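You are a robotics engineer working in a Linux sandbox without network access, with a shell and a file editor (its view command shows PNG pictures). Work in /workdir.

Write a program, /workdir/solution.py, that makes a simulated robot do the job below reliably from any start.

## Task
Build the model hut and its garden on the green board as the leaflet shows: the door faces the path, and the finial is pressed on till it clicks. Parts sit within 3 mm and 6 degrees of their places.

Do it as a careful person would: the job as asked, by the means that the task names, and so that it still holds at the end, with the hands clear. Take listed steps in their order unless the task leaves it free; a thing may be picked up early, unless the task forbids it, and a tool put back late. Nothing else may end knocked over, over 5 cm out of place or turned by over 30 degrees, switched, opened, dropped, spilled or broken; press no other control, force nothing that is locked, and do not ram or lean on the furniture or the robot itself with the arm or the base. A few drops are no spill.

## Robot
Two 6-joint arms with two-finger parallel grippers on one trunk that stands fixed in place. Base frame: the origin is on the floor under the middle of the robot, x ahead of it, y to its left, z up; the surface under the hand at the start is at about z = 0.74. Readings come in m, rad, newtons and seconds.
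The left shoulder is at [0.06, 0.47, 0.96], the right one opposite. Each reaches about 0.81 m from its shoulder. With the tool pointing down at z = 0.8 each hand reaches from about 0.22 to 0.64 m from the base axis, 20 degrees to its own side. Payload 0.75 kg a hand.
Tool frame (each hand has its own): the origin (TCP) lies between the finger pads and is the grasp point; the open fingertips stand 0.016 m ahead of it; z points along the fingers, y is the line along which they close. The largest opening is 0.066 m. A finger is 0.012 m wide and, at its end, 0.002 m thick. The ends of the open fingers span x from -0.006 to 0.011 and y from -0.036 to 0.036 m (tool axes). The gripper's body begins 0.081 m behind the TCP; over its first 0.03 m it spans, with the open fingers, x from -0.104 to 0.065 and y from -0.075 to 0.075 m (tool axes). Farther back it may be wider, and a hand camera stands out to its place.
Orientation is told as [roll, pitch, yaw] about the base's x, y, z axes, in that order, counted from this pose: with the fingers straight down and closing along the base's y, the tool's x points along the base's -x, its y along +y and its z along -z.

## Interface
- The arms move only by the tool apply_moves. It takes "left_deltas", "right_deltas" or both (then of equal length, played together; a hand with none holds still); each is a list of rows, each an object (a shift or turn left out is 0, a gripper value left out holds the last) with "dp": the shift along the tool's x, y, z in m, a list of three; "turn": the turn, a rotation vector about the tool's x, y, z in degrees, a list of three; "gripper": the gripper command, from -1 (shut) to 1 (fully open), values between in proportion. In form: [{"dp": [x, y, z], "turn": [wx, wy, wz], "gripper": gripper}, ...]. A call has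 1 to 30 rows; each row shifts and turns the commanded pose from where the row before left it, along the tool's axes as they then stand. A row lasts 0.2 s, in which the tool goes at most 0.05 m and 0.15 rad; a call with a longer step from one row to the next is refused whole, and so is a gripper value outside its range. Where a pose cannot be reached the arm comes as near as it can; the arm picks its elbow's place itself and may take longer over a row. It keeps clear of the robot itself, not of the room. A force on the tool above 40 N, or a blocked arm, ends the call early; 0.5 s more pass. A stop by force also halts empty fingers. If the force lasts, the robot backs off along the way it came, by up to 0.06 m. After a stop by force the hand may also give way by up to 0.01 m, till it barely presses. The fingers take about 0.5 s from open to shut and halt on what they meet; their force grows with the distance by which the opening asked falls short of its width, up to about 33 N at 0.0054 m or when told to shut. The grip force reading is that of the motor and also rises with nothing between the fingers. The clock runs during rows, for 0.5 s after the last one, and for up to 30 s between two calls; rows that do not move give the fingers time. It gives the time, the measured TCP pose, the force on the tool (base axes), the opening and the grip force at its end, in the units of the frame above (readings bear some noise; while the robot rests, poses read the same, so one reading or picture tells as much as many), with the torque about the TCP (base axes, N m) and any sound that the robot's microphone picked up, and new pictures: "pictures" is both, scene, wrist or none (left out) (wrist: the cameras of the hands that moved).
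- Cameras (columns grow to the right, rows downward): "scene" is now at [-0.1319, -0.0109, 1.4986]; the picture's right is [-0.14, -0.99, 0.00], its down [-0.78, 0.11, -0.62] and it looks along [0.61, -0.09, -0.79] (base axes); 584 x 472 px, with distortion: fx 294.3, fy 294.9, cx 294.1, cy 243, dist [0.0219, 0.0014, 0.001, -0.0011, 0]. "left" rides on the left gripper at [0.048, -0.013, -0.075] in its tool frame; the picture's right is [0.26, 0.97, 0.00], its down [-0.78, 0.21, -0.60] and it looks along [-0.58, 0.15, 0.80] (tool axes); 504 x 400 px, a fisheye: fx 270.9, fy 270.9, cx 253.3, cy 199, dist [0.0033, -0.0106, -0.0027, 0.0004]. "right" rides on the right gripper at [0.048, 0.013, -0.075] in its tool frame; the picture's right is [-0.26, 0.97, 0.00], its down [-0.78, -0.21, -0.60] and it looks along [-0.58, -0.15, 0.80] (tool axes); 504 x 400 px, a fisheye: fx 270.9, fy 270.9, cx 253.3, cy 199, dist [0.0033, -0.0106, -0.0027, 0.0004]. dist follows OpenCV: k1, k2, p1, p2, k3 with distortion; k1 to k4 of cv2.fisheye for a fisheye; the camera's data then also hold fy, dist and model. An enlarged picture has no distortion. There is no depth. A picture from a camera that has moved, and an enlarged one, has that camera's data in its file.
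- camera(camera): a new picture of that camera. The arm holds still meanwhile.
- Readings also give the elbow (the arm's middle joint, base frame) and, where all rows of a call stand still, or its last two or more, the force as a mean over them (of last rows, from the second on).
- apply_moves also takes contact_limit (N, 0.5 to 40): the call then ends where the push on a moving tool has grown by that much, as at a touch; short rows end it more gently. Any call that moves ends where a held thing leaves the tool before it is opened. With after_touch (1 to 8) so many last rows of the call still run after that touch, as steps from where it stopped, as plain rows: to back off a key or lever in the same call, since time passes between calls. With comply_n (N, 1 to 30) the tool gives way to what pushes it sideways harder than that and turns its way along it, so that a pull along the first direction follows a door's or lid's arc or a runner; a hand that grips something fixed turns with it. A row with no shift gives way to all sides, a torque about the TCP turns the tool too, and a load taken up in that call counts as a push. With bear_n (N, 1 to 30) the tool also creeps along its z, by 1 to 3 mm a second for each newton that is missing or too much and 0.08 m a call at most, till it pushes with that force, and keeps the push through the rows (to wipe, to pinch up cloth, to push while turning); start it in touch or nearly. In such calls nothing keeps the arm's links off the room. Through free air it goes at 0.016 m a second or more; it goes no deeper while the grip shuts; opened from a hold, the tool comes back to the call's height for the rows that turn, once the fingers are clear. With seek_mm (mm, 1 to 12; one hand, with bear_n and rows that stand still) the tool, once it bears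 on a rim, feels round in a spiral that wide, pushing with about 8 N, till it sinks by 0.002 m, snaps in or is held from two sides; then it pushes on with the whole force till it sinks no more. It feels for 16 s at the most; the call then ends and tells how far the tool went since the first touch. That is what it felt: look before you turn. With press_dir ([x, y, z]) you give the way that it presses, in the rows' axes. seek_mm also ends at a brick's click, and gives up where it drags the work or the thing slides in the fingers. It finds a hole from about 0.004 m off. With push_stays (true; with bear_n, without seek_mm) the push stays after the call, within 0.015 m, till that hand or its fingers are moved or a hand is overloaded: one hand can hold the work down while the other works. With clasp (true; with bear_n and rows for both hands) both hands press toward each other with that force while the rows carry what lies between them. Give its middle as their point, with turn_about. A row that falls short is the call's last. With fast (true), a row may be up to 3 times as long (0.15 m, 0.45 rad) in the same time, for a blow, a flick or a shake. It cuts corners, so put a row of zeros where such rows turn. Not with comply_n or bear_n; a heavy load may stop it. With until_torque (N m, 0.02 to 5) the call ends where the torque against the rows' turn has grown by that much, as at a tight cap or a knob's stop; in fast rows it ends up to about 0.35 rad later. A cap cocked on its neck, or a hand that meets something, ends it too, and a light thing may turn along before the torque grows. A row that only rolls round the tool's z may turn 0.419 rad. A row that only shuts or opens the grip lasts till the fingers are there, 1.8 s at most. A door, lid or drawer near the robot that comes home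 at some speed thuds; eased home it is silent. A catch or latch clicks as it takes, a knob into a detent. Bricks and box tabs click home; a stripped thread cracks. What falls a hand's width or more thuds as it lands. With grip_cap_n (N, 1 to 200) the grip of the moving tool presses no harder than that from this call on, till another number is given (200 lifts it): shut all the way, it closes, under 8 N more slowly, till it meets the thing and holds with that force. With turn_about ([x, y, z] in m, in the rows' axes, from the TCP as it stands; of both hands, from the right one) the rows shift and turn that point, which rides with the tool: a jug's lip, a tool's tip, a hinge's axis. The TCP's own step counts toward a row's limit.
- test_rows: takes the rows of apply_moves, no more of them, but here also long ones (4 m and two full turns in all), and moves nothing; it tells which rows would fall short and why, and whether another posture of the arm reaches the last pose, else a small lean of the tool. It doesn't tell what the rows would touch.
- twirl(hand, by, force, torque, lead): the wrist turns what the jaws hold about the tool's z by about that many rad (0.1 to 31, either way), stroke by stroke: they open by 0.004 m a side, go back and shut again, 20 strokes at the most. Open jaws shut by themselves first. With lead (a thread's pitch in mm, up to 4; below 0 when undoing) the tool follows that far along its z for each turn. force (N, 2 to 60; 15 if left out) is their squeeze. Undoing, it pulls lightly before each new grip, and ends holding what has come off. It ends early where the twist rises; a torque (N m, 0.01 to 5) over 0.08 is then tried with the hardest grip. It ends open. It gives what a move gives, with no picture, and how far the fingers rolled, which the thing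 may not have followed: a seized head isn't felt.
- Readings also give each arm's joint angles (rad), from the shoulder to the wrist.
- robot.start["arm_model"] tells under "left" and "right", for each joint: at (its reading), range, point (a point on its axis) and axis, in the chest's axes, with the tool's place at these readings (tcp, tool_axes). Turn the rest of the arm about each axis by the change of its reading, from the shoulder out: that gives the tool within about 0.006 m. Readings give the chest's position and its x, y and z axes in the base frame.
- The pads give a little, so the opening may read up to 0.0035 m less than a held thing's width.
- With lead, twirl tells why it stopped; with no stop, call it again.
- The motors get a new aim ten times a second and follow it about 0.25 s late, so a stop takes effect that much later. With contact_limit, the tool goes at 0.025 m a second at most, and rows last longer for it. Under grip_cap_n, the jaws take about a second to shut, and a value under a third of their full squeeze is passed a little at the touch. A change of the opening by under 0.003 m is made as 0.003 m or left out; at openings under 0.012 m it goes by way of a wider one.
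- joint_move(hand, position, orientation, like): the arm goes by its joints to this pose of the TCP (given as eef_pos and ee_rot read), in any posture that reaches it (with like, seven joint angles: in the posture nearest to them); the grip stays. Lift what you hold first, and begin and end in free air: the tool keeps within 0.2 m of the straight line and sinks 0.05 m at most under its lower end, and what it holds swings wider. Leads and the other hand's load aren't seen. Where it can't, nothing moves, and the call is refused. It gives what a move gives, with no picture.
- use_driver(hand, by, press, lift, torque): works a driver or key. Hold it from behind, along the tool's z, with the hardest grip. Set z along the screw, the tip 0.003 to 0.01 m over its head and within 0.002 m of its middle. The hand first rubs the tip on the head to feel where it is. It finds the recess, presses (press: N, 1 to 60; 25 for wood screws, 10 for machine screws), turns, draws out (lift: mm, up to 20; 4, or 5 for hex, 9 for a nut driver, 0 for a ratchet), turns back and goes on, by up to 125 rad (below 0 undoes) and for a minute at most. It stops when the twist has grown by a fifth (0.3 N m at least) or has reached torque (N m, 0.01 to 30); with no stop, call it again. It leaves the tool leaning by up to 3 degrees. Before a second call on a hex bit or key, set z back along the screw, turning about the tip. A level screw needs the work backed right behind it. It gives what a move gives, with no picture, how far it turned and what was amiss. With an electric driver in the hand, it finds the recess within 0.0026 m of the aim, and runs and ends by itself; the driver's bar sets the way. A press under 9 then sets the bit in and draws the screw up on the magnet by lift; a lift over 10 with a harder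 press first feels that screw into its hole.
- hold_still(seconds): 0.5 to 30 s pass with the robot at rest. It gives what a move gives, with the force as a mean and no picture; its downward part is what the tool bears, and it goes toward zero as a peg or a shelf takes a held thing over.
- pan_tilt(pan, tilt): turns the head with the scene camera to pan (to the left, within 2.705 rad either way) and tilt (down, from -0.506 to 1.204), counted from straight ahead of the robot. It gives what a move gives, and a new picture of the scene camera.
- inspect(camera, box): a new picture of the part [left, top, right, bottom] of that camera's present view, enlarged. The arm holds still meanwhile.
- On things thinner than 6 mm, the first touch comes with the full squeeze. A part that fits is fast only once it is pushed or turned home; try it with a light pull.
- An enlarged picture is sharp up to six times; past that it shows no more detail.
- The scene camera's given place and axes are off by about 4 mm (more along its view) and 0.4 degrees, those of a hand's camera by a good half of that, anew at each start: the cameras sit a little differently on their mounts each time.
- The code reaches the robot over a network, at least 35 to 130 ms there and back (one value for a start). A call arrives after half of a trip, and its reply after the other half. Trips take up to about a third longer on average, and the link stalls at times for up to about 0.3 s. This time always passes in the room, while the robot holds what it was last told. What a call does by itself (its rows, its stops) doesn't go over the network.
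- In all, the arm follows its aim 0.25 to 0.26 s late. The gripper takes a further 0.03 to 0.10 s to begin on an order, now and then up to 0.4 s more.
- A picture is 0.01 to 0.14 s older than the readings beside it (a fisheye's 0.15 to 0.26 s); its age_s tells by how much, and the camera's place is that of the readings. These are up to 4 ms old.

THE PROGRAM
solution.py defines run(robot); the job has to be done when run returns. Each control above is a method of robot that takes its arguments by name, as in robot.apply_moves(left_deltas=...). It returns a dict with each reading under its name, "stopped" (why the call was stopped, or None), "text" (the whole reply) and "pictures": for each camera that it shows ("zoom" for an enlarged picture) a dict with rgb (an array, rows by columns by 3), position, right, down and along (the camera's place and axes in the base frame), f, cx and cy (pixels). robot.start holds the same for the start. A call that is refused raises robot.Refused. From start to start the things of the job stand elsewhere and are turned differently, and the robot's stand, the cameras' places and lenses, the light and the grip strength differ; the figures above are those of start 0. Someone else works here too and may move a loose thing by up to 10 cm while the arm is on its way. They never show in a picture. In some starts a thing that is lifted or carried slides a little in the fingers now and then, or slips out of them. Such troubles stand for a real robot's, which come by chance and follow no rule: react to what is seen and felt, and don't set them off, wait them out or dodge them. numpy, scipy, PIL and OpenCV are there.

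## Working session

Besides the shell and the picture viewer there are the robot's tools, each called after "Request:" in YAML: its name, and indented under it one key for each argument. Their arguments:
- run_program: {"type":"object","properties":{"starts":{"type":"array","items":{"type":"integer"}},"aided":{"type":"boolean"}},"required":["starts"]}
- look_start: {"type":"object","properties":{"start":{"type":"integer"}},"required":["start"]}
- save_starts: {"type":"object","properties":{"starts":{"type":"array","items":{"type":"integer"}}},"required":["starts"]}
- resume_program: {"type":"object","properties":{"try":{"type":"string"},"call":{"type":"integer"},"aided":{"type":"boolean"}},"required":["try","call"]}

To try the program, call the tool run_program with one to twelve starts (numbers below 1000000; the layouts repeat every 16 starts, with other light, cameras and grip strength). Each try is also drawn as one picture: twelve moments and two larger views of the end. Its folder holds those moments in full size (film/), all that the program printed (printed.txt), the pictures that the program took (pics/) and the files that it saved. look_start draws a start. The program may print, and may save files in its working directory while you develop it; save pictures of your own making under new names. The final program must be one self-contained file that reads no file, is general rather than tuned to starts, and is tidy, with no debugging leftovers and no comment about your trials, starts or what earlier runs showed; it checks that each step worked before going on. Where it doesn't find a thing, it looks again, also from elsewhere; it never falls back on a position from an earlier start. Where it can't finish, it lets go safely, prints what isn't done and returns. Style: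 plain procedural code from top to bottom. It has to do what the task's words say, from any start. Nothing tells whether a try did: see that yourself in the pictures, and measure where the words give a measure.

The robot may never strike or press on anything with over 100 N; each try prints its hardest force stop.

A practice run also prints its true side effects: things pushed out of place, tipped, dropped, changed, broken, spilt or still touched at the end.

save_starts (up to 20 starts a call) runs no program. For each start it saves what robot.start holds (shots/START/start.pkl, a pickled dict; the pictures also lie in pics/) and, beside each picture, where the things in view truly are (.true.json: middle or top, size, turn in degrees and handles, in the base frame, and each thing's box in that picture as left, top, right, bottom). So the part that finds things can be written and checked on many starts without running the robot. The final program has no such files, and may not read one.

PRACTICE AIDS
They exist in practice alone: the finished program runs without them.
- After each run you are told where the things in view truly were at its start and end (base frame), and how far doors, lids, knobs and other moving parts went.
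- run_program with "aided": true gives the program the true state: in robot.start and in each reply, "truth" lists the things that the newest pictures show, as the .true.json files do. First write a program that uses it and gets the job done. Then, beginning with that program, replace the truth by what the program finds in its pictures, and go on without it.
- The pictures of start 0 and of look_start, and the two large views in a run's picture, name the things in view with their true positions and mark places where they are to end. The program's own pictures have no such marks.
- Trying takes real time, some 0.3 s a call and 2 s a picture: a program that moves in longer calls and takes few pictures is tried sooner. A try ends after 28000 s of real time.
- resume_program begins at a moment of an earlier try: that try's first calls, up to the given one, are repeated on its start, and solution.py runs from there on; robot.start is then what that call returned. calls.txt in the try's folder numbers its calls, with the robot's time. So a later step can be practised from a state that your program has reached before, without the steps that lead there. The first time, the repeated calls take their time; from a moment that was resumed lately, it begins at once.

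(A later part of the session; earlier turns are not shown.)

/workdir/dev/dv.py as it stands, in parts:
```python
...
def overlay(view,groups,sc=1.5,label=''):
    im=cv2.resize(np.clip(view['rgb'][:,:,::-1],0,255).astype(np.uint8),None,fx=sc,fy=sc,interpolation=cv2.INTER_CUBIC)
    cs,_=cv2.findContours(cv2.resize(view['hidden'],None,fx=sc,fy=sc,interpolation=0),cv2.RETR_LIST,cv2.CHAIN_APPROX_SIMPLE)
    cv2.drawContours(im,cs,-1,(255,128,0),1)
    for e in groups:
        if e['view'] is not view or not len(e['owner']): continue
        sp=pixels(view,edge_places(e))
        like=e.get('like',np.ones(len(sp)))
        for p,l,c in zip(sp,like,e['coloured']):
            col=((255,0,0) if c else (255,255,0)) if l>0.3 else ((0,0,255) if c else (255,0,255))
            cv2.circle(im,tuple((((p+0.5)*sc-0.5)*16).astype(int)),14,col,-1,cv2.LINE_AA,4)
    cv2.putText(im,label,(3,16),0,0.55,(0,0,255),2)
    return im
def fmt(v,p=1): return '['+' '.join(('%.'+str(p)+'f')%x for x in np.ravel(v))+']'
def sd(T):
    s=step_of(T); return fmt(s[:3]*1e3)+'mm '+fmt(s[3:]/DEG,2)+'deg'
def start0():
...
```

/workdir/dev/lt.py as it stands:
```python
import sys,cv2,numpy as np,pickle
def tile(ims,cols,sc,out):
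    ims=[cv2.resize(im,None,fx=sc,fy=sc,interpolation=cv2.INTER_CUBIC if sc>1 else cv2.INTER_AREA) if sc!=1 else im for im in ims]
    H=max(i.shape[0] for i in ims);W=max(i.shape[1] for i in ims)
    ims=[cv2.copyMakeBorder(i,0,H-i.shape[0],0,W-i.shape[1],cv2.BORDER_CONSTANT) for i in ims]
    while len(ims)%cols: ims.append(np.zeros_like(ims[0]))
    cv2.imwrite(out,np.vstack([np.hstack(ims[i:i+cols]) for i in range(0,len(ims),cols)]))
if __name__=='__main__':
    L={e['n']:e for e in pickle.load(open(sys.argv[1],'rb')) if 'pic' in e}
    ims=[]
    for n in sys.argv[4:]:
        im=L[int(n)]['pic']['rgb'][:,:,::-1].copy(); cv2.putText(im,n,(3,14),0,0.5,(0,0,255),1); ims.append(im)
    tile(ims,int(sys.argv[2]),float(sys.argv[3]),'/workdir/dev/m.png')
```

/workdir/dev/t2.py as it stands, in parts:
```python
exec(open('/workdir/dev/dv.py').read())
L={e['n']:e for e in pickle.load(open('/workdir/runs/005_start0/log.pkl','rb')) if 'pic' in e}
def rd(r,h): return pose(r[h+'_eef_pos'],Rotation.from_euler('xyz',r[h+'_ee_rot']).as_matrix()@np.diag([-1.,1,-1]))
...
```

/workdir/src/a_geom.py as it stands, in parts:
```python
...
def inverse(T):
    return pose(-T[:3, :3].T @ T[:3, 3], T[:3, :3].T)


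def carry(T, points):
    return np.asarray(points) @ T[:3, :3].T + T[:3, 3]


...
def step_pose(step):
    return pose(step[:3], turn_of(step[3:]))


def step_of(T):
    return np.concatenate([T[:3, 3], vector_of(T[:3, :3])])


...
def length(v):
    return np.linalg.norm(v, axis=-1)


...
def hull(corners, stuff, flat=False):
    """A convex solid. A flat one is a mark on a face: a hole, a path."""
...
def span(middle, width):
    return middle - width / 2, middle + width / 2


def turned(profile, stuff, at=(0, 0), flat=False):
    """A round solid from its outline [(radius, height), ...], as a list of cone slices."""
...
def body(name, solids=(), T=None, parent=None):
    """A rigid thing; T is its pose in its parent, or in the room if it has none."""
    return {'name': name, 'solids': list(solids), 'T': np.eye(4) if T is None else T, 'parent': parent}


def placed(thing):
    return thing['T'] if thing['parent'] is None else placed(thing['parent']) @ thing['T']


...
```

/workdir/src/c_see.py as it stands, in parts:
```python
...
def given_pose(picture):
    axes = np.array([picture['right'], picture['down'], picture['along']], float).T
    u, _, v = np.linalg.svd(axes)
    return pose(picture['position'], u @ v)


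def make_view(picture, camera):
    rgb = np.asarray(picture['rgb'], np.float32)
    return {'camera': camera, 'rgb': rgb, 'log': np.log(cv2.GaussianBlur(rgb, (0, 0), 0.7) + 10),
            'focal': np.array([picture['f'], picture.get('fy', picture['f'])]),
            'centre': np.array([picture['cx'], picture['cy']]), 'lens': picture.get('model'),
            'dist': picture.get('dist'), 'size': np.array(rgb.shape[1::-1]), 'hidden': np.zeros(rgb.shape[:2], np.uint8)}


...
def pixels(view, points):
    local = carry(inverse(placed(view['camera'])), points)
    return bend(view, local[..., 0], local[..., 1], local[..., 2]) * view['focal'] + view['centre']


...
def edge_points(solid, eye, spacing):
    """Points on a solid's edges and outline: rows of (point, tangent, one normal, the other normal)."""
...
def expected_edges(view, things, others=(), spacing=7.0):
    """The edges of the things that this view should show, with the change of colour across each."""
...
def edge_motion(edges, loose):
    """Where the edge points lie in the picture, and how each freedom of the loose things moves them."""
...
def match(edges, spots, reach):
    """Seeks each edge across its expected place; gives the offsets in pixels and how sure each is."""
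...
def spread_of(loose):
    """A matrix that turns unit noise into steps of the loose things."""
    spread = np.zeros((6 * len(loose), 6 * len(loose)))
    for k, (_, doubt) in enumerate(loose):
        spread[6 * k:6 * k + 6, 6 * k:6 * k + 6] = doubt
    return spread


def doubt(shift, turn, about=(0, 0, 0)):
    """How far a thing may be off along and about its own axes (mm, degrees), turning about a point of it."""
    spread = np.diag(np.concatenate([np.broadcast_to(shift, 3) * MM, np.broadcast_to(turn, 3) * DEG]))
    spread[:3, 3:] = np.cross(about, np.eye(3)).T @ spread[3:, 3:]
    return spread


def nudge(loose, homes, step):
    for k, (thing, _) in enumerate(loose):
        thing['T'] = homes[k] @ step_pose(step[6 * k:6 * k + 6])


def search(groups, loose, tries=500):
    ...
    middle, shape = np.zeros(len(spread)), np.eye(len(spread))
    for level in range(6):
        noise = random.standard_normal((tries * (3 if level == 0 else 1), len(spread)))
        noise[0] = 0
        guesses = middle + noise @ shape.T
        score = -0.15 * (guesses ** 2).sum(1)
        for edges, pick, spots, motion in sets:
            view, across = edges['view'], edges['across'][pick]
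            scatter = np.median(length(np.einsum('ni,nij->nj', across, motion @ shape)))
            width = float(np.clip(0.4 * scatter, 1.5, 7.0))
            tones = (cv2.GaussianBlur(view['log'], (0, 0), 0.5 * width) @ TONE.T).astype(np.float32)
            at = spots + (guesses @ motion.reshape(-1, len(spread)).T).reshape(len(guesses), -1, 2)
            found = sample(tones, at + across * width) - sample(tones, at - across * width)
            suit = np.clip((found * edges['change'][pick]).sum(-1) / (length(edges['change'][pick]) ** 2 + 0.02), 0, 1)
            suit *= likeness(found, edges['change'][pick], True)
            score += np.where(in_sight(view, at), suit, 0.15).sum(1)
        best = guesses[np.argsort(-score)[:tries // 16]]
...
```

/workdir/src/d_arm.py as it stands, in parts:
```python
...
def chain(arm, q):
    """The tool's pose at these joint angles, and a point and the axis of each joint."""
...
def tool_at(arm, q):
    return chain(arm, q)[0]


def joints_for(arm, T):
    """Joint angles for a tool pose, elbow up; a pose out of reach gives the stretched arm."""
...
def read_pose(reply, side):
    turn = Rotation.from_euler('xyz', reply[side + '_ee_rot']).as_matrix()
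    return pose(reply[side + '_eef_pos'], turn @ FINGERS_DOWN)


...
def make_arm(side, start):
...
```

View /workdir/dev/m.png

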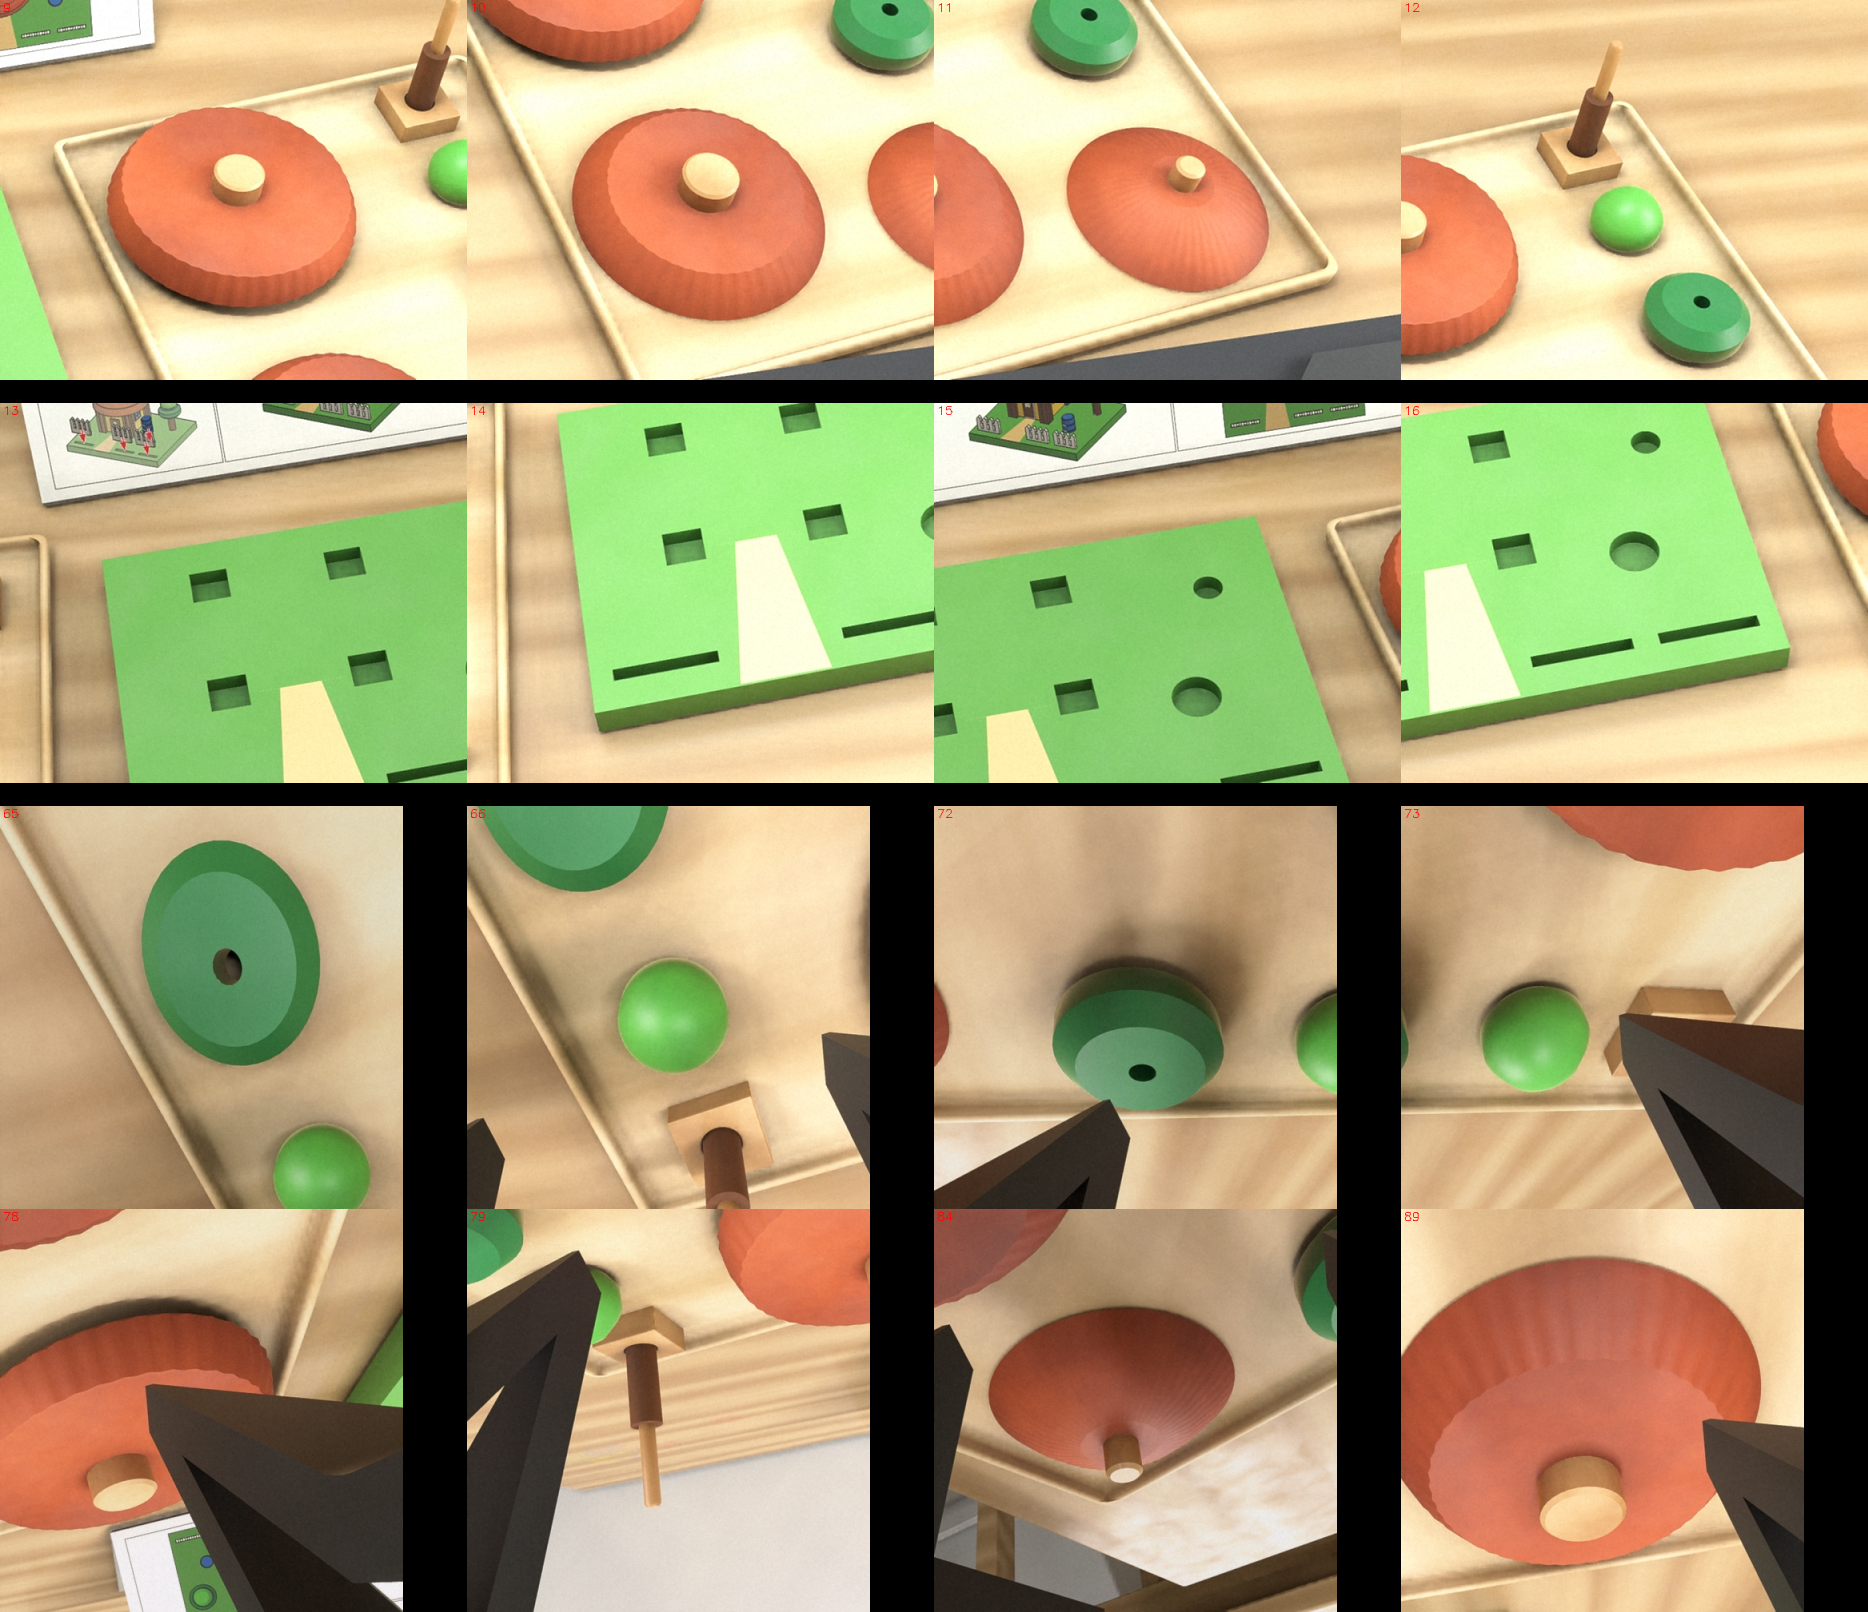

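```bash
cd /workdir; cat > dev/t4.py <<'EOF'
exec(open('/workdir/dev/dv.py').read())
from scipy.optimize import least_squares
P=pickle.load(open('/workdir/dev/poses.pkl','rb'))
def grav(arm,q):
    T,pts,ax=chain(arm,q)
    ms=[(0.8,(pts[1]+pts[2])/2,2),(0.5,(pts[2]+pts[3])/2,4),(0.8,pts[3]+T[:3,2]*0.09,6)]
    tau=np.zeros(6)
    for m,c,k in ms:
        tau[:k]+=(np.cross(c-pts[:k],[0,0,-9.8*m])*ax[:k]).sum(1)
    return tau
for s in [0,7,14]:
  for h in SIDES:
    E=[e for e in P if e['s']==s and e['h']==h and e['tag']=='pose' and e['score'][0]>0.7]
    arm={'shoulder':E[0]['sh']}
    def mk(mode):
        def res(x):
            out=[]
            for e in E:
                dq=x[:6]*0.03
                if mode>=1: dq=dq+x[18:24]*0.01*grav(arm,e['q'])*[0,0.5,1,3,3,0]
                if mode>=2: dq=dq+x[24:30]*0.01*(e['q']-np.mean([e['q'] for e in E],0))
                T=step_pose(x[12:18]*[0.002,0.002,0.002,0.003,0.003,0.003])@tool_at(arm,e['q']+dq)@step_pose(x[6:12]*[0.003,0.003,0.003,0.005,0.005,0.005])
                d=step_of(inverse(T)@e['true'])
                out.append(np.r_[d[:3]*1e3,d[3:]/DEG*3])
            return np.r_[np.ravel(out),x*0.5]
        return res
    for mode in (0,1,2):
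        r=least_squares(mk(mode),np.zeros(30)); x=r.x
        R=r.fun[:6*len(E)].reshape(-1,6)
        print(s,h,len(E),mode,'rms',fmt(np.sqrt((R**2).mean(0))*[1,1,1,1/3,1/3,1/3],2),'dq',fmt(x[:6]*30,0),'cam',fmt(x[6:9]*3),fmt(x[9:12]*0.005/DEG),'base',fmt(x[12:15]*2),fmt(x[15:18]*.003/DEG),'sag',fmt(x[18:24]),'gain',fmt(x[24:]))
EOF
python3 dev/t4.py
```

```text
0 left 12 0 rms [0.45 0.47 0.74 0.14 0.19 0.06] dq [18 3 -3 -48 -15 -21] cam [-2.8 1.8 5.2] [-0.1 -0.3 -0.0] base [-1.7 0.2 -0.4] [-0.0 -0.3 0.1] sag [0.0 0.0 0.0 0.0 0.0 0.0] gain [0.0 0.0 0.0 0.0 0.0 0.0]
0 left 12 1 rms [0.46 0.46 0.73 0.13 0.19 0.06] dq [18 -7 -9 -48 -15 -20] cam [-2.8 1.8 5.1] [-0.1 -0.3 -0.0] base [-1.7 0.0 -1.0] [-0.0 -0.3 0.1] sag [0.0 0.2 0.3 -0.0 -0.1 0.0] gain [0.0 0.0 0.0 0.0 0.0 0.0]
0 left 12 2 rms [0.50 0.42 0.71 0.11 0.18 0.05] dq [18 -3 -5 -48 -17 -21] cam [-2.7 1.8 4.7] [-0.1 -0.3 -0.0] base [-1.6 0.0 -1.1] [-0.0 -0.3 0.1] sag [0.0 0.1 0.2 -0.0 0.5 0.0] gain [-0.5 0.1 -0.0 0.1 0.7 -0.0]
0 right 12 0 rms [0.20 0.13 0.26 0.05 0.05 0.05] dq [26 9 -5 -52 -29 37] cam [1.2 3.1 -2.4] [0.4 -0.0 0.1] base [-0.7 -0.8 0.2] [-0.0 -0.1 -0.0] sag [0.0 0.0 0.0 0.0 0.0 0.0] gain [0.0 0.0 0.0 0.0 0.0 0.0]
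0 right 12 1 rms [0.17 0.15 0.26 0.04 0.04 0.05] dq [25 6 0 -52 -28 36] cam [1.3 3.2 -2.3] [0.3 -0.0 0.1] base [-0.5 -0.5 -0.1] [0.0 -0.1 -0.0] sag [-0.0 0.0 -0.1 0.1 -0.1 0.0] gain [0.0 0.0 0.0 0.0 0.0 0.0]
0 right 12 2 rms [0.17 0.14 0.25 0.05 0.04 0.05] dq [25 6 2 -52 -28 36] cam [1.3 3.2 -2.2] [0.3 -0.0 0.1] base [-0.5 -0.3 -0.3] [-0.0 -0.1 -0.0] sag [-0.0 -0.0 -0.2 0.2 -0.1 -0.0] gain [0.1 0.0 -0.2 0.1 -0.1 -0.0]
7 left 12 0 rms [0.21 0.26 0.62 0.07 0.13 0.08] dq [-13 2 0 46 -23 9] cam [1.0 -0.5 0.9] [-0.2 -0.2 0.0] base [-0.6 -0.9 -2.4] [0.1 -0.2 0.0] sag [0.0 0.0 0.0 0.0 0.0 0.0] gain [0.0 0.0 0.0 0.0 0.0 0.0]
7 left 12 1 rms [0.19 0.30 0.52 0.07 0.12 0.08] dq [-13 7 -22 46 -23 9] cam [1.0 -0.5 1.2] [-0.3 -0.2 0.0] base [-0.7 -1.0 -2.3] [0.1 -0.2 0.0] sag [-0.0 -0.2 0.8 0.0 -0.1 0.0] gain [0.0 0.0 0.0 0.0 0.0 0.0]
7 left 12 2 rms [0.18 0.27 0.49 0.07 0.12 0.08] dq [-13 -8 -18 45 -23 10] cam [1.0 -0.5 1.1] [-0.3 -0.2 0.0] base [-0.6 -0.5 -1.5] [0.1 -0.2 0.0] sag [0.0 0.3 0.5 0.1 0.1 -0.0] gain [-0.1 -0.2 0.5 0.2 0.5 -0.0]
7 right 12 0 rms [0.46 0.22 0.54 0.07 0.11 0.10] dq [-16 1 -6 41 42 -15] cam [-0.4 0.6 1.8] [0.1 -0.1 -0.0] base [2.7 -1.6 1.3] [0.1 0.2 0.1] sag [0.0 0.0 0.0 0.0 0.0 0.0] gain [0.0 0.0 0.0 0.0 0.0 0.0]
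7 right 12 1 rms [0.46 0.21 0.44 0.06 0.08 0.11] dq [-16 -6 20 41 42 -15] cam [-0.3 0.6 0.9] [0.1 -0.1 -0.0] base [2.4 -1.5 0.7] [0.1 0.2 0.1] sag [0.0 0.2 -0.8 -0.2 -0.0 0.0] gain [0.0 0.0 0.0 0.0 0.0 0.0]
7 right 12 2 rms [0.46 0.21 0.41 0.05 0.08 0.10] dq [-16 8 12 40 42 -15] cam [-0.3 0.6 1.0] [0.1 -0.1 -0.0] base [2.4 -1.3 0.3] [0.1 0.2 0.1] sag [0.0 -0.3 -0.5 -0.1 -0.1 0.0] gain [0.0 0.4 -0.2 0.1 -0.1 -0.1]
14 left 12 0 rms [0.22 0.24 0.26 0.09 0.10 0.06] dq [-1 1 -7 -18 -6 -46] cam [2.1 1.2 -0.2] [-0.1 -0.0 -0.1] base [-1.9 -0.1 0.3] [-0.2 0.1 0.1] sag [0.0 0.0 0.0 0.0 0.0 0.0] gain [0.0 0.0 0.0 0.0 0.0 0.0]
14 left 12 1 rms [0.21 0.23 0.26 0.09 0.10 0.07] dq [-1 -2 -2 -18 -6 -46] cam [2.1 1.2 -0.3] [-0.1 -0.0 -0.1] base [-1.9 -0.2 -0.1] [-0.2 0.1 0.1] sag [0.0 0.1 -0.2 0.0 -0.1 0.0] gain [0.0 0.0 0.0 0.0 0.0 0.0]
14 left 12 2 rms [0.18 0.21 0.26 0.09 0.10 0.06] dq [-0 -3 -1 -18 -4 -45] cam [2.1 1.2 0.1] [-0.1 -0.0 -0.1] base [-1.8 -0.4 -0.4] [-0.1 0.1 0.1] sag [0.0 0.1 -0.2 0.1 0.1 0.0] gain [0.3 0.2 0.1 0.2 0.3 -0.0]
14 right 12 0 rms [0.06 0.20 0.28 0.09 0.09 0.06] dq [-10 1 3 21 7 -49] cam [1.7 0.5 2.5] [0.0 -0.0 -0.1] base [1.5 -0.6 0.5] [-0.1 -0.1 0.1] sag [0.0 0.0 0.0 0.0 0.0 0.0] gain [0.0 0.0 0.0 0.0 0.0 0.0]
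14 right 12 1 rms [0.08 0.21 0.27 0.08 0.08 0.06] dq [-10 -3 -1 21 7 -49] cam [1.7 0.5 2.4] [0.0 -0.0 -0.1] base [1.4 -0.5 0.3] [-0.1 -0.1 0.1] sag [0.0 0.1 0.2 -0.0 0.0 0.0] gain [0.0 0.0 0.0 0.0 0.0 0.0]
14 right 12 2 rms [0.08 0.21 0.27 0.08 0.08 0.06] dq [-10 -2 -1 21 6 -49] cam [1.7 0.5 2.4] [0.0 -0.0 -0.1] base [1.4 -0.5 0.2] [-0.1 -0.1 0.1] sag [-0.0 0.0 0.2 -0.0 0.1 -0.0] gain [-0.0 0.1 0.0 0.0 0.1 0.0]
```

```bash
cd /workdir; cat > dev/t5.py <<'EOF'
exec(open('/workdir/dev/dv.py').read())
P=pickle.load(open('/workdir/dev/poses.pkl','rb'))
for s in [0,14]:
  for h in SIDES:
    E=[e for e in P if e['s']==s and e['h']==h]
    arm={'shoulder':E[0]['sh']}
    line={}
    for i,e in enumerate(E):
        if e['tag']=='pose': continue
        p=E[i-1]
        dr=joints_for(arm,e['T'])-joints_for(arm,p['T']); dt=joints_for(arm,e['true'])-joints_for(arm,p['true'])
        j=int(e['tag'][1])
        line.setdefault(j,[]).append('%.0f:%.1f'%(dr[j]*1e3,(dt-dr)[j]*1e3))
    print(s,h)
    for j in line: print('   ',j,' '.join(line[j]))
EOF
python3 dev/t5.py
```

```text
0 left
    0 16:-3.0 -32:10.8 13:-9.8 16:-2.9 -33:12.1 14:-12.0
    1 -1:0.3 11:0.4 0:-0.1 -1:0.7 15:-8.5 2:8.1
    2 -6:2.2 14:-1.2 -11:5.0 -5:1.2 18:-1.9 -2:4.8
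    3 38:-3.4 -67:6.6 24:-4.2 36:-1.5 -59:6.6 21:-5.6
    4 36:-1.5 -63:5.6 20:-7.6 44:-6.9 -62:11.6 24:-10.8
    5 42:-2.8 -71:6.9 31:-6.6 37:-4.6 -72:1.9 29:-1.5
0 right
    0 17:-2.5 -29:9.1 11:-8.4 18:-0.7 -32:8.3 12:-12.6
    1 0:-0.7 12:-0.1 5:-0.6 0:0.8 9:-4.6 3:4.2
    2 -11:-1.9 18:-3.4 1:3.5 -10:0.5 17:-3.1 4:4.4
    3 38:-3.2 -66:11.6 24:-12.5 37:-2.9 -62:7.9 17:-9.0
    4 43:-0.0 -61:4.6 18:-5.2 43:-4.7 -74:13.7 22:-10.9
    5 35:-1.7 -66:6.4 23:-6.4 42:-1.1 -66:1.7 20:-0.2
14 left
    0 18:-2.0 -28:4.5 8:-3.1 21:-3.0 -33:5.1 14:-7.5
    1 -1:1.0 8:-3.2 2:1.6 0:0.9 10:-2.1 3:4.2
    2 -11:1.3 20:-1.8 -0:-0.8 -9:3.9 15:-8.3 5:6.8
    3 35:-2.1 -65:0.6 24:-0.4 39:-2.7 -66:3.4 25:-2.4
    4 38:-1.7 -71:7.6 26:-6.6 36:-1.2 -66:8.5 26:-14.1
    5 39:1.8 -70:4.3 29:-6.9 42:-1.9 -73:5.1 24:-4.1
14 right
    0 16:-6.9 -32:18.0 13:-11.5 15:-5.8 -35:18.7 16:-12.6
    1 1:-1.2 5:0.8 8:0.8 -1:1.9 8:-5.0 -1:5.1
    2 -12:0.5 18:-4.5 5:5.5 -20:1.0 14:7.8 -2:0.7
    3 40:-4.1 -70:15.6 27:-21.7 41:-4.6 -65:11.8 26:-13.1
    4 32:1.2 -64:0.3 22:-3.6 44:-11.3 -60:11.2 19:-3.3
    5 36:-2.0 -65:3.6 17:-2.1 47:-3.4 -80:14.7 26:-12.5
```

```bash
cd /workdir; python3 dev/lt.py runs/005_start0/log.pkl 4 0.9 21 22 29 30 36 37 43 44 50 51 52 58; cat shots/0/pics/000_scene.true.json | head -c 2500
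```

```text
{"time_s": 0.0, "things": [{"name": "green garden board", "centre": [0.44, -0.047, 0.75], "size": [0.26, 0.2, 0.02], "yaw": -86.0, "tilt": 0, "foot_top_z": [0.74, 0.76], "box": [235, 217, 327, 284]}, {"name": "grooved corner post", "centre": [0.52, 0.345, 0.784], "size": [0.02, 0.02, 0.08], "yaw": -90.0, "tilt": 0, "foot_top_z": [0.744, 0.824], "box": [140, 225, 157, 246]}, {"name": "grooved corner post", "centre": [0.52, 0.285, 0.784], "size": [0.02, 0.02, 0.08], "yaw": -90.0, "tilt": 0, "foot_top_z": [0.744, 0.824], "box": [162, 228, 177, 243]}, {"name": "grooved corner post", "centre": [0.52, 0.225, 0.784], "size": [0.02, 0.02, 0.08], "yaw": -90.0, "tilt": 0, "foot_top_z": [0.744, 0.824], "box": [182, 221, 196, 241]}, {"name": "grooved corner post", "centre": [0.52, 0.165, 0.784], "size": [0.02, 0.02, 0.08], "yaw": -90.0, "tilt": 0, "foot_top_z": [0.744, 0.824], "box": [203, 219, 214, 238]}, {"name": "plain wall panel", "centre": [0.455, 0.2, 0.779], "size": [0.064, 0.006, 0.07], "yaw": -90.0, "tilt": 0, "foot_top_z": [0.744, 0.814], "box": [183, 239, 209, 257]}, {"name": "window wall panel", "centre": [0.39, 0.31, 0.779], "size": [0.064, 0.009, 0.07], "yaw": -90.0, "tilt": 0, "foot_top_z": [0.744, 0.814], "box": [139, 262, 171, 279]}, {"name": "window wall panel", "centre": [0.455, 0.31, 0.779], "size": [0.064, 0.009, 0.07], "yaw": -90.0, "tilt": 0, "foot_top_z": [0.744, 0.814], "box": [144, 244, 173, 261]}, {"name": "door wall panel", "centre": [0.39, 0.2, 0.779], "size": [0.064, 0.009, 0.07], "yaw": -90.0, "tilt": 0, "foot_top_z": [0.744, 0.814], "box": [181, 257, 209, 274]}, {"name": "large roof tier", "centre": [0.476, -0.301, 0.765], "size": [0.14, 0.14, 0.042], "yaw": -83.0, "tilt": 0, "foot_top_z": [0.744, 0.786], "box": [332, 212, 375, 246]}, {"name":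 "medium roof tier", "centre": [0.312, -0.317, 0.761], "size": [0.128, 0.128, 0.034], "yaw": -83.0, "tilt": 0, "foot_top_z": [0.744, 0.778], "box": [352, 254, 396, 290]}, {"name": "small roof tier", "centre": [0.296, -0.456, 0.763], "size": [0.1, 0.1, 0.038], "yaw": -83.0, "tilt": 0, "foot_top_z": [0.744, 0.782], "box": [402, 256, 438, 285]}, {"name": "tree trunk", "centre": [0.538, -0.434, 0.791], "size": [0.016, 0.016, 0.095], "yaw": -83.0, "tilt": 0, "foot_top_z": [0.744, 0.839], "box": [383, 193, 393, 213]}, {"name": "wide tree crown", "centre": [0.406, -0.452, 0.756], "size": [0.056, 0.056, 0.024], "yaw": -83.0, "tilt": 0, "foot_top_z": [0.744, 0.768], "box": [396, 232, 414, 248]}, {"name": "s
```

View /workdir/dev/m.png

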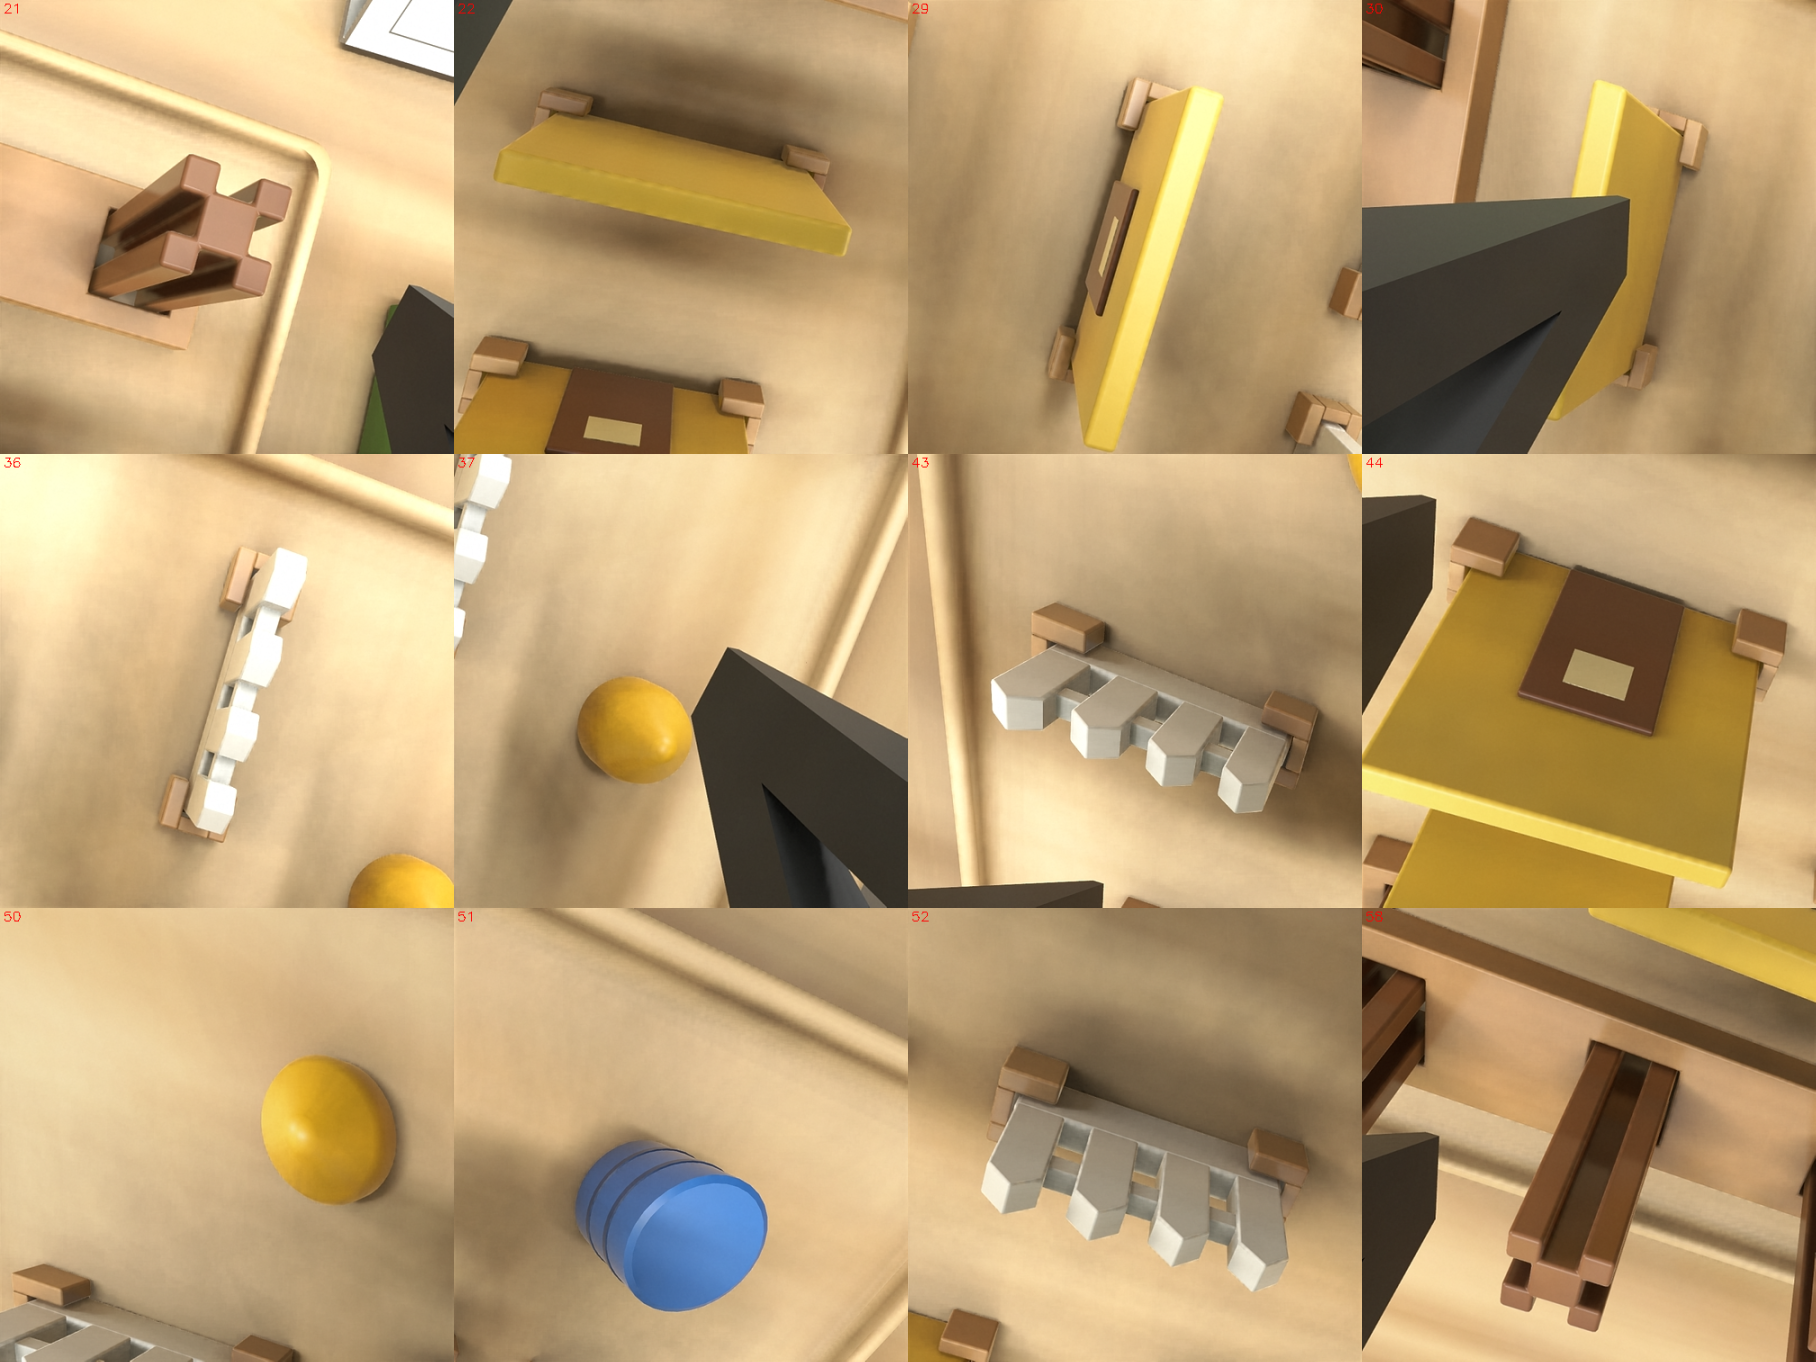

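```bash
cd /workdir; cat > dev/ba.py <<'EOF'
exec(open('/workdir/dev/dv.py').read())
from scipy.spatial import cKDTree
def bundle(views,things,others,loose,build,par,sig,iters=6,reaches=(5,4,3,2,2,2),spacing=7.0):
    """build(par)->{thing name: solids}"""
    names=[k for k in par if sig.get(k,1.0)>0]; par0=dict(par)
    homes=[t['T'] for t,_ in loose]; spread=spread_of(loose); guess=np.zeros(len(spread)+len(names))
    S=np.array([sig.get(k,1.0) for k in names])
    for it in range(iters):
        base=build(par)
        for t in things: t['solids']=base.get(t['name'],t['solids'])
        pert={}
        for k in names:
            b=build({**par,k:par[k]+0.002})
            pert[k]={n:s for n,s in b.items() if any(not np.allclose(x.get('corners',x.get('cone')),y.get('corners',y.get('cone')),atol=1e-9,rtol=0) for x,y in zip(s,base[n]))}
        A=[];M=[];W=[];groups=[]
        for v in views:
            e=expected_edges(v,things,others,spacing)
            if not len(e['owner']): continue
            groups.append(e)
            spots,motion=edge_motion(e,loose)
            e['miss'],e['like']=match(e,spots,reaches[it]*v.get('scale',1))
            D=np.zeros((len(spots),len(names)))
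            eye=placed(v['camera'])[:3,3]
            for i,t in enumerate(things):
                m=np.flatnonzero(e['owner']==i)
                if not len(m): continue
                fe=carry(inverse(placed(t)),eye)
                for j,k in enumerate(names):
                    if t['name'] not in pert[k]: continue
                    pts=np.concatenate([edge_points(s,fe,spacing*max(length(s0['middle']-fe),0.05)/v['focal'][0])[:,0] for s,s0 in zip(pert[k][t['name']],base[t['name']])])
                    d,ix=cKDTree(pts).query(e['local'][m])
                    D[m,j]=np.where(d<1e-5,((pixels(v,carry(placed(t),pts[ix]))-spots[m])*e['across'][m]).sum(1)/0.002,0)
            A.append(np.hstack([np.einsum('ni,nij->nj',e['across'],motion)@spread,D*S])/v.get('scale',1)); M.append(e['miss']/v.get('scale',1)); W.append(e['like']*np.where(e['coloured'],1,0.4*(it>1)))
        A=np.concatenate(A);M=np.concatenate(M);W=np.concatenate(W); step=np.zeros(len(guess))
        for sc in reaches[it]*np.array([0.8,0.6,0.45,0.4]):
            w=0.6*W/(1+((M-A@step)/sc)**2)**1.5
            N=A.T@(A*w[:,None])+np.eye(len(guess)); step=np.linalg.solve(N,A.T@(w*M)-guess)
        guess+=step
        nudge(loose,homes,spread@guess[:len(spread)])
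        for k,g,s in zip(names,guess[len(spread):],S): par[k]=par0[k]+g*s
    sdv=np.sqrt(np.diag(np.linalg.inv(N)))[len(spread):]*S
    print('median miss',np.median(np.abs(M[W>0.3])),'share',(W>0.3).mean())
    print(', '.join('%s=%.2f(%.2f)'%(k,par[k],s) for k,s in zip(names,sdv)))
    return groups
def load(path):
    return {e['n']:e for e in pickle.load(open(path,'rb')) if 'pic' in e}
CAL={'left':([18,3,-3,-48,-15,-21],[-2.8,1.8,5.2],[-.1,-.3,0]),'right':([26,9,-5,-52,-29,37],[1.2,3.1,-2.4],[.4,0,.1])}
def views005(ns,arms):
    L=load('/workdir/runs/005_start0/log.pkl'); views=[]; cams={}
    for n in ns:
        e=L[n]; h=e['cam']
        if h=='scene':
            if 'scene' not in cams: cams['scene']=body('head',T=np.eye(4))
            cam=body('z',T=given_pose(e['pic']),parent=cams['scene']); v=make_view(e['pic'],cam)
        else:
            arm=arms[h]; T=read_pose(e['r'],h); key=tuple(np.round(T[:3,3],4))
            dq,a,b=CAL[h]
            if key not in cams: cams[key]=body('hand',T=tool_at(arm,joints_for(arm,T)+np.array(dq)*1e-3)@step_pose(np.r_[np.array(a)*MM,np.array(b)*DEG]))
            cam=body('z',T=inverse(T)@given_pose(e['pic']),parent=cams[key]); v=make_view(e['pic'],cam)
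            dark=(cv2.GaussianBlur(v['rgb'],(0,0),2).max(2)<95)&(np.ptp(cv2.GaussianBlur(v['rgb'],(0,0),2),axis=2)<25)
            dark=cv2.morphologyEx(dark.astype(np.uint8),cv2.MORPH_OPEN,np.ones((15,15)))
            v['hidden']=cv2.dilate(dark,np.ones((15,15)))
        v['n']=n
        views.append(v)
    return views,cams
EOF
cat > dev/r1.py <<'EOF'
exec(open('/workdir/dev/ba.py').read())
st=pickle.load(open('/workdir/shots/0/start.pkl','rb')); arms={h:make_arm(h,st) for h in SIDES}
board,rack,stand,parts=start0(); parts=parts[:13]
parts[12]['T'][0,3]-=0.003
par=dict(pw=20,ridge=6,core=10,ph=80,wt=6,ww=64,wh=70,dw=24,dh=42,dt=1.5,winw=26,winz0=30,winz1=52,wint=1.5,panew=10,panex=6,paneh=9,panez=41,panedz=5.5,
 fw=52,fb=14,ft=6,pkw=9,pitch=14,sh=36,top=42,r0=24,r1=29,rt=3,br=13,bh=42,bc=1,
 f0=11,f1=12,f2=11,f3=7,f4=3,f5=1,fh=30,sl=212,sw=32,sz=16,so=22,hx0=-7,hx1=5,hy0=4,hy1=8,hz=14,hx2=1,gx0=-7,gx1=5,gz=14)
def build(p):
    globals().update({'_'+k:v for k,v in p.items()})
    c=(_pw-_ridge)/2
    out={'post':[box(span(x,_ridge),span(y,_ridge),(0,_ph),'bark') for x in(-c,c) for y in(-c,c)]+[box(span(0,_core),span(0,_core),(0,_ph-.02),'bark')]}
    w=[box(span(0,_ww),span(0,_wt),(0,_wh),'wall')]
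    out['plain wall']=w
    out['door wall']=w+[box(span(0,_dw),(-3-_dt,-2.5),(0.5,_dh),'bark')]
    out['window wall']=w+[box(span(0,_winw),(-3-_wint,-2.5),(_winz0,_winz1),'white')]+[box(span(x,_panew),(-3.1-_wint,-3-_wint),span(z,_paneh),'pane') for x in(-_panex,_panex) for z in(_panez-_panedz,_panez+_panedz)]
    f=[box(span(0,_fw),span(0,_ft),(0,_fb),'white'),box(span(0,46),span(0,_rt),(_r0,_r1),'white')]
    for x in np.array([-1.5,-.5,.5,1.5])*_pitch:
        o=[(x-_pkw/2,_fb-1),(x+_pkw/2,_fb-1),(x+_pkw/2,_sh),(x,_top),(x-_pkw/2,_sh)]
        f.append(hull([(a,y,z) for a,z in o for y in(-_ft/2,_ft/2)],'white'))
    out['fence']=f
    out['barrel']=turned([(_br,0),(_br,_bh-_bc),(_br-_bc,_bh)],'blue')
    out['finial']=turned([(_f0,0),(_f1,7),(_f2,14),(_f3,20),(_f4,25),(_f5,_fh)],'gold')
    s=[box(span(0,_sl),span(125,_sw),(4,_sz),'holder')]+[box(span(x,_so),span(125,_so),(_sz,_sz+.05),'bark',True) for k,x,_ in RACK if k=='post']
    for k,x,y in RACK:
        if 'wall' in k or k=='fence':
            half,a,b,z=(26,_gx0,_gx1,_gz) if k=='fence' else (32,_hx0,_hx1,_hz)
            for side in(-1,1):
                s.append(box((x+side*(half+_hx2),x+side*(half+b)),span(y,2*_hy0),(4,z),'holder'))
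                s+=[box((x+side*(half+a),x+side*(half+b)),(y+f*_hy0,y+f*_hy1),(4,z),'holder') for f in(-1,1)]
    out['rack']=s
    return out
views,cams=views005([3,4,5,6,7,8,19,20,21,22,27,28,29,30,34,35,36,37,41,42,43,44,48,49,50,51,52,56,57,58,59],arms)
for t in parts+[rack]: t['solids']=build(par)[t['name']]
for c in cams.values():
    vs=[v for v in views if v['camera']['parent'] is c]
    r=fit(vs if c['name']=='head' else vs[:2],parts+[rack],[(c,doubt(3,0.3 if c['name']=='head' else 0.7))])
    print(c['name'],[round(r[id(t)][0],1) for t in parts])
for v in views: v['scale']=max(1,v['focal'][0]/(1500 if v['n']<10 else 600))
loose=[(c,doubt(2,0.3)) for c in cams.values()]+[(t,doubt((0.3,0.3,0.01),(0.1,0.1,0.3)) if t['name'] not in('finial','barrel','fence') else doubt((1,1,0.01),(0.01,0.01,0.3))) for t in parts]
sig={k:2 for k in par}; sig.update(ph=0.05,wh=0.3,ww=0.3,pw=0.5,bh=0.3)
for _ in range(2): groups=bundle(views,parts+[rack],[],loose,build,par,sig)
for t in parts: print(t['name'],sd(t['T']))
pickle.dump(par,open('/workdir/dev/par1.pkl','wb'))
tile([overlay(v,groups,1,str(v['n'])) for v in views if v['n'] in(5,7,21,29,37,43,44,50,51,52,58,59)],4,1,'/workdir/dev/m.png')
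EOF
time python3 dev/r1.py
```

```text
head [np.float64(0.9), np.float64(1.0), np.float64(1.0), np.float64(1.0), np.float64(0.7), np.float64(0.6), np.float64(0.7), np.float64(0.6), np.float64(0.5), np.float64(0.6), np.float64(0.6), np.float64(0.6), np.float64(0.2)]
hand [np.float64(1.0), np.float64(0.9), np.float64(0.9), np.float64(1.0), np.float64(0.0), np.float64(0.5), np.float64(1.0), np.float64(0.5), np.float64(0.0), np.float64(0.3), np.float64(0.3), np.float64(0.8), np.float64(0.3)]
hand [np.float64(0.0), np.float64(0.8), np.float64(0.0), np.float64(1.0), np.float64(0.8), np.float64(0.8), np.float64(0.6), np.float64(0.3), np.float64(0.6), np.float64(0.6), np.float64(0.5), np.float64(0.8), np.float64(0.0)]
hand [np.float64(0.0), np.float64(0.0), np.float64(1.0), np.float64(1.0), np.float64(0.0), np.float64(0.7), np.float64(0.8), np.float64(0.6), np.float64(0.7), np.float64(0.6), np.float64(0.7), np.float64(0.9), np.float64(0.6)]
hand [np.float64(0.9), np.float64(1.0), np.float64(0.9), np.float64(1.0), np.float64(0.6), np.float64(0.4), np.float64(1.0), np.float64(0.7), np.float64(0.7), np.float64(0.8), np.float64(0.7), np.float64(0.8), np.float64(0.1)]
hand [np.float64(0.9), np.float64(1.0), np.float64(1.0), np.float64(0.9), np.float64(0.6), np.float64(0.6), np.float64(0.8), np.float64(0.9), np.float64(0.0), np.float64(0.6), np.float64(0.2), np.float64(0.9), np.float64(0.3)]
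hand [np.float64(0.9), np.float64(1.0), np.float64(0.9), np.float64(1.0), np.float64(0.7), np.float64(0.5), np.float64(0.0), np.float64(0.0), np.float64(0.0), np.float64(0.0), np.float64(0.0), np.float64(0.0), np.float64(0.0)]
median miss 0.23266392507727732 share 0.6670350489422167
pw=19.50(0.03), ridge=5.94(0.04), core=9.69(0.15), ph=79.95(0.05), wt=5.66(0.06), ww=63.30(0.06), wh=69.50(0.10), dw=25.58(0.11), dh=43.55(0.20), dt=1.56(0.13), winw=25.38(0.12), winz0=28.27(0.29), winz1=53.27(0.17), wint=1.53(0.08), panew=9.62(0.07), panex=5.78(0.03), paneh=9.94(0.27), panez=40.61(0.29), panedz=5.75(0.14), fw=51.19(0.22), fb=15.37(0.27), ft=5.59(0.05), pkw=8.78(0.06), pitch=14.18(0.02), sh=38.99(0.15), top=43.55(0.16), r0=28.08(0.28), r1=32.61(0.20), rt=3.94(0.13), br=12.98(0.05), bh=41.71(0.20), bc=1.19(0.10), f0=11.98(0.08), f1=12.09(0.07), f2=11.30(0.07), f3=7.00(2.00), f4=2.94(1.96), f5=0.71(0.39), fh=30.48(0.89), sl=215.83(0.22), sw=35.78(0.09), sz=15.75(0.11), so=22.10(0.08), hx0=-6.75(0.06), hx1=3.86(0.04), hy0=3.75(0.08), hy1=7.48(0.04), hz=15.74(0.12), hx2=0.87(0.11), gx0=-6.66(0.05), gx1=3.81(0.05), gz=15.74(0.16)
median miss 0.22863414883613586 share 0.667787880380512
pw=19.50(0.03), ridge=5.94(0.04), core=9.69(0.15), ph=79.91(0.05), wt=5.69(0.05), ww=63.26(0.06), wh=69.44(0.10), dw=25.58(0.11), dh=43.62(0.20), dt=1.61(0.12), winw=25.38(0.12), winz0=28.24(0.29), winz1=53.29(0.17), wint=1.54(0.08), panew=9.61(0.07), panex=5.78(0.03), paneh=9.97(0.27), panez=40.58(0.28), panedz=5.76(0.14), fw=51.15(0.22), fb=15.50(0.27), ft=5.59(0.05), pkw=8.75(0.06), pitch=14.18(0.02), sh=39.08(0.15), top=43.64(0.17), r0=28.27(0.27), r1=32.72(0.19), rt=3.97(0.12), br=13.00(0.05), bh=41.57(0.19), bc=1.19(0.10), f0=11.99(0.08), f1=12.08(0.07), f2=11.32(0.07), f3=7.00(2.00), f4=2.87(1.96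), f5=0.68(0.41), fh=30.81(0.92), sl=215.89(0.22), sw=35.80(0.09), sz=15.70(0.10), so=22.09(0.08), hx0=-6.74(0.06), hx1=3.86(0.04), hy0=3.76(0.08), hy1=7.49(0.04), hz=15.74(0.12), hx2=0.87(0.11), gx0=-6.66(0.05), gx1=3.81(0.05), gz=15.80(0.16)
post [-90.0 124.9 4.0]mm [0.02 0.06 0.18]deg
post [-29.9 124.9 4.0]mm [-0.00 -0.00 -0.07]deg
post [30.0 125.0 4.0]mm [0.04 0.04 0.25]deg
post [90.1 125.0 4.0]mm [0.02 0.03 0.16]deg
window wall [-55.0 60.0 4.0]mm [-0.02 -0.06 -0.01]deg
plain wall [55.1 60.0 4.0]mm [0.08 -0.02 0.10]deg
window wall [-55.0 -5.0 4.0]mm [0.00 -0.02 -0.08]deg
door wall [55.0 -5.0 4.0]mm [0.17 0.03 0.05]deg
fence [-83.1 -70.0 4.0]mm [0.00 -0.00 -0.12]deg
fence [0.0 -70.0 4.0]mm [0.00 -0.00 -0.13]deg
fence [83.1 -70.1 4.0]mm [0.00 -0.00 -0.02]deg
barrel [-55.3 -125.1 4.0]mm [0.00 0.00 -0.00]deg
finial [50.2 -125.1 4.0]mm [0.00 -0.00 0.00]deg
real	2m33.205s
user	3m12.479s
sys	0m1.081s
```

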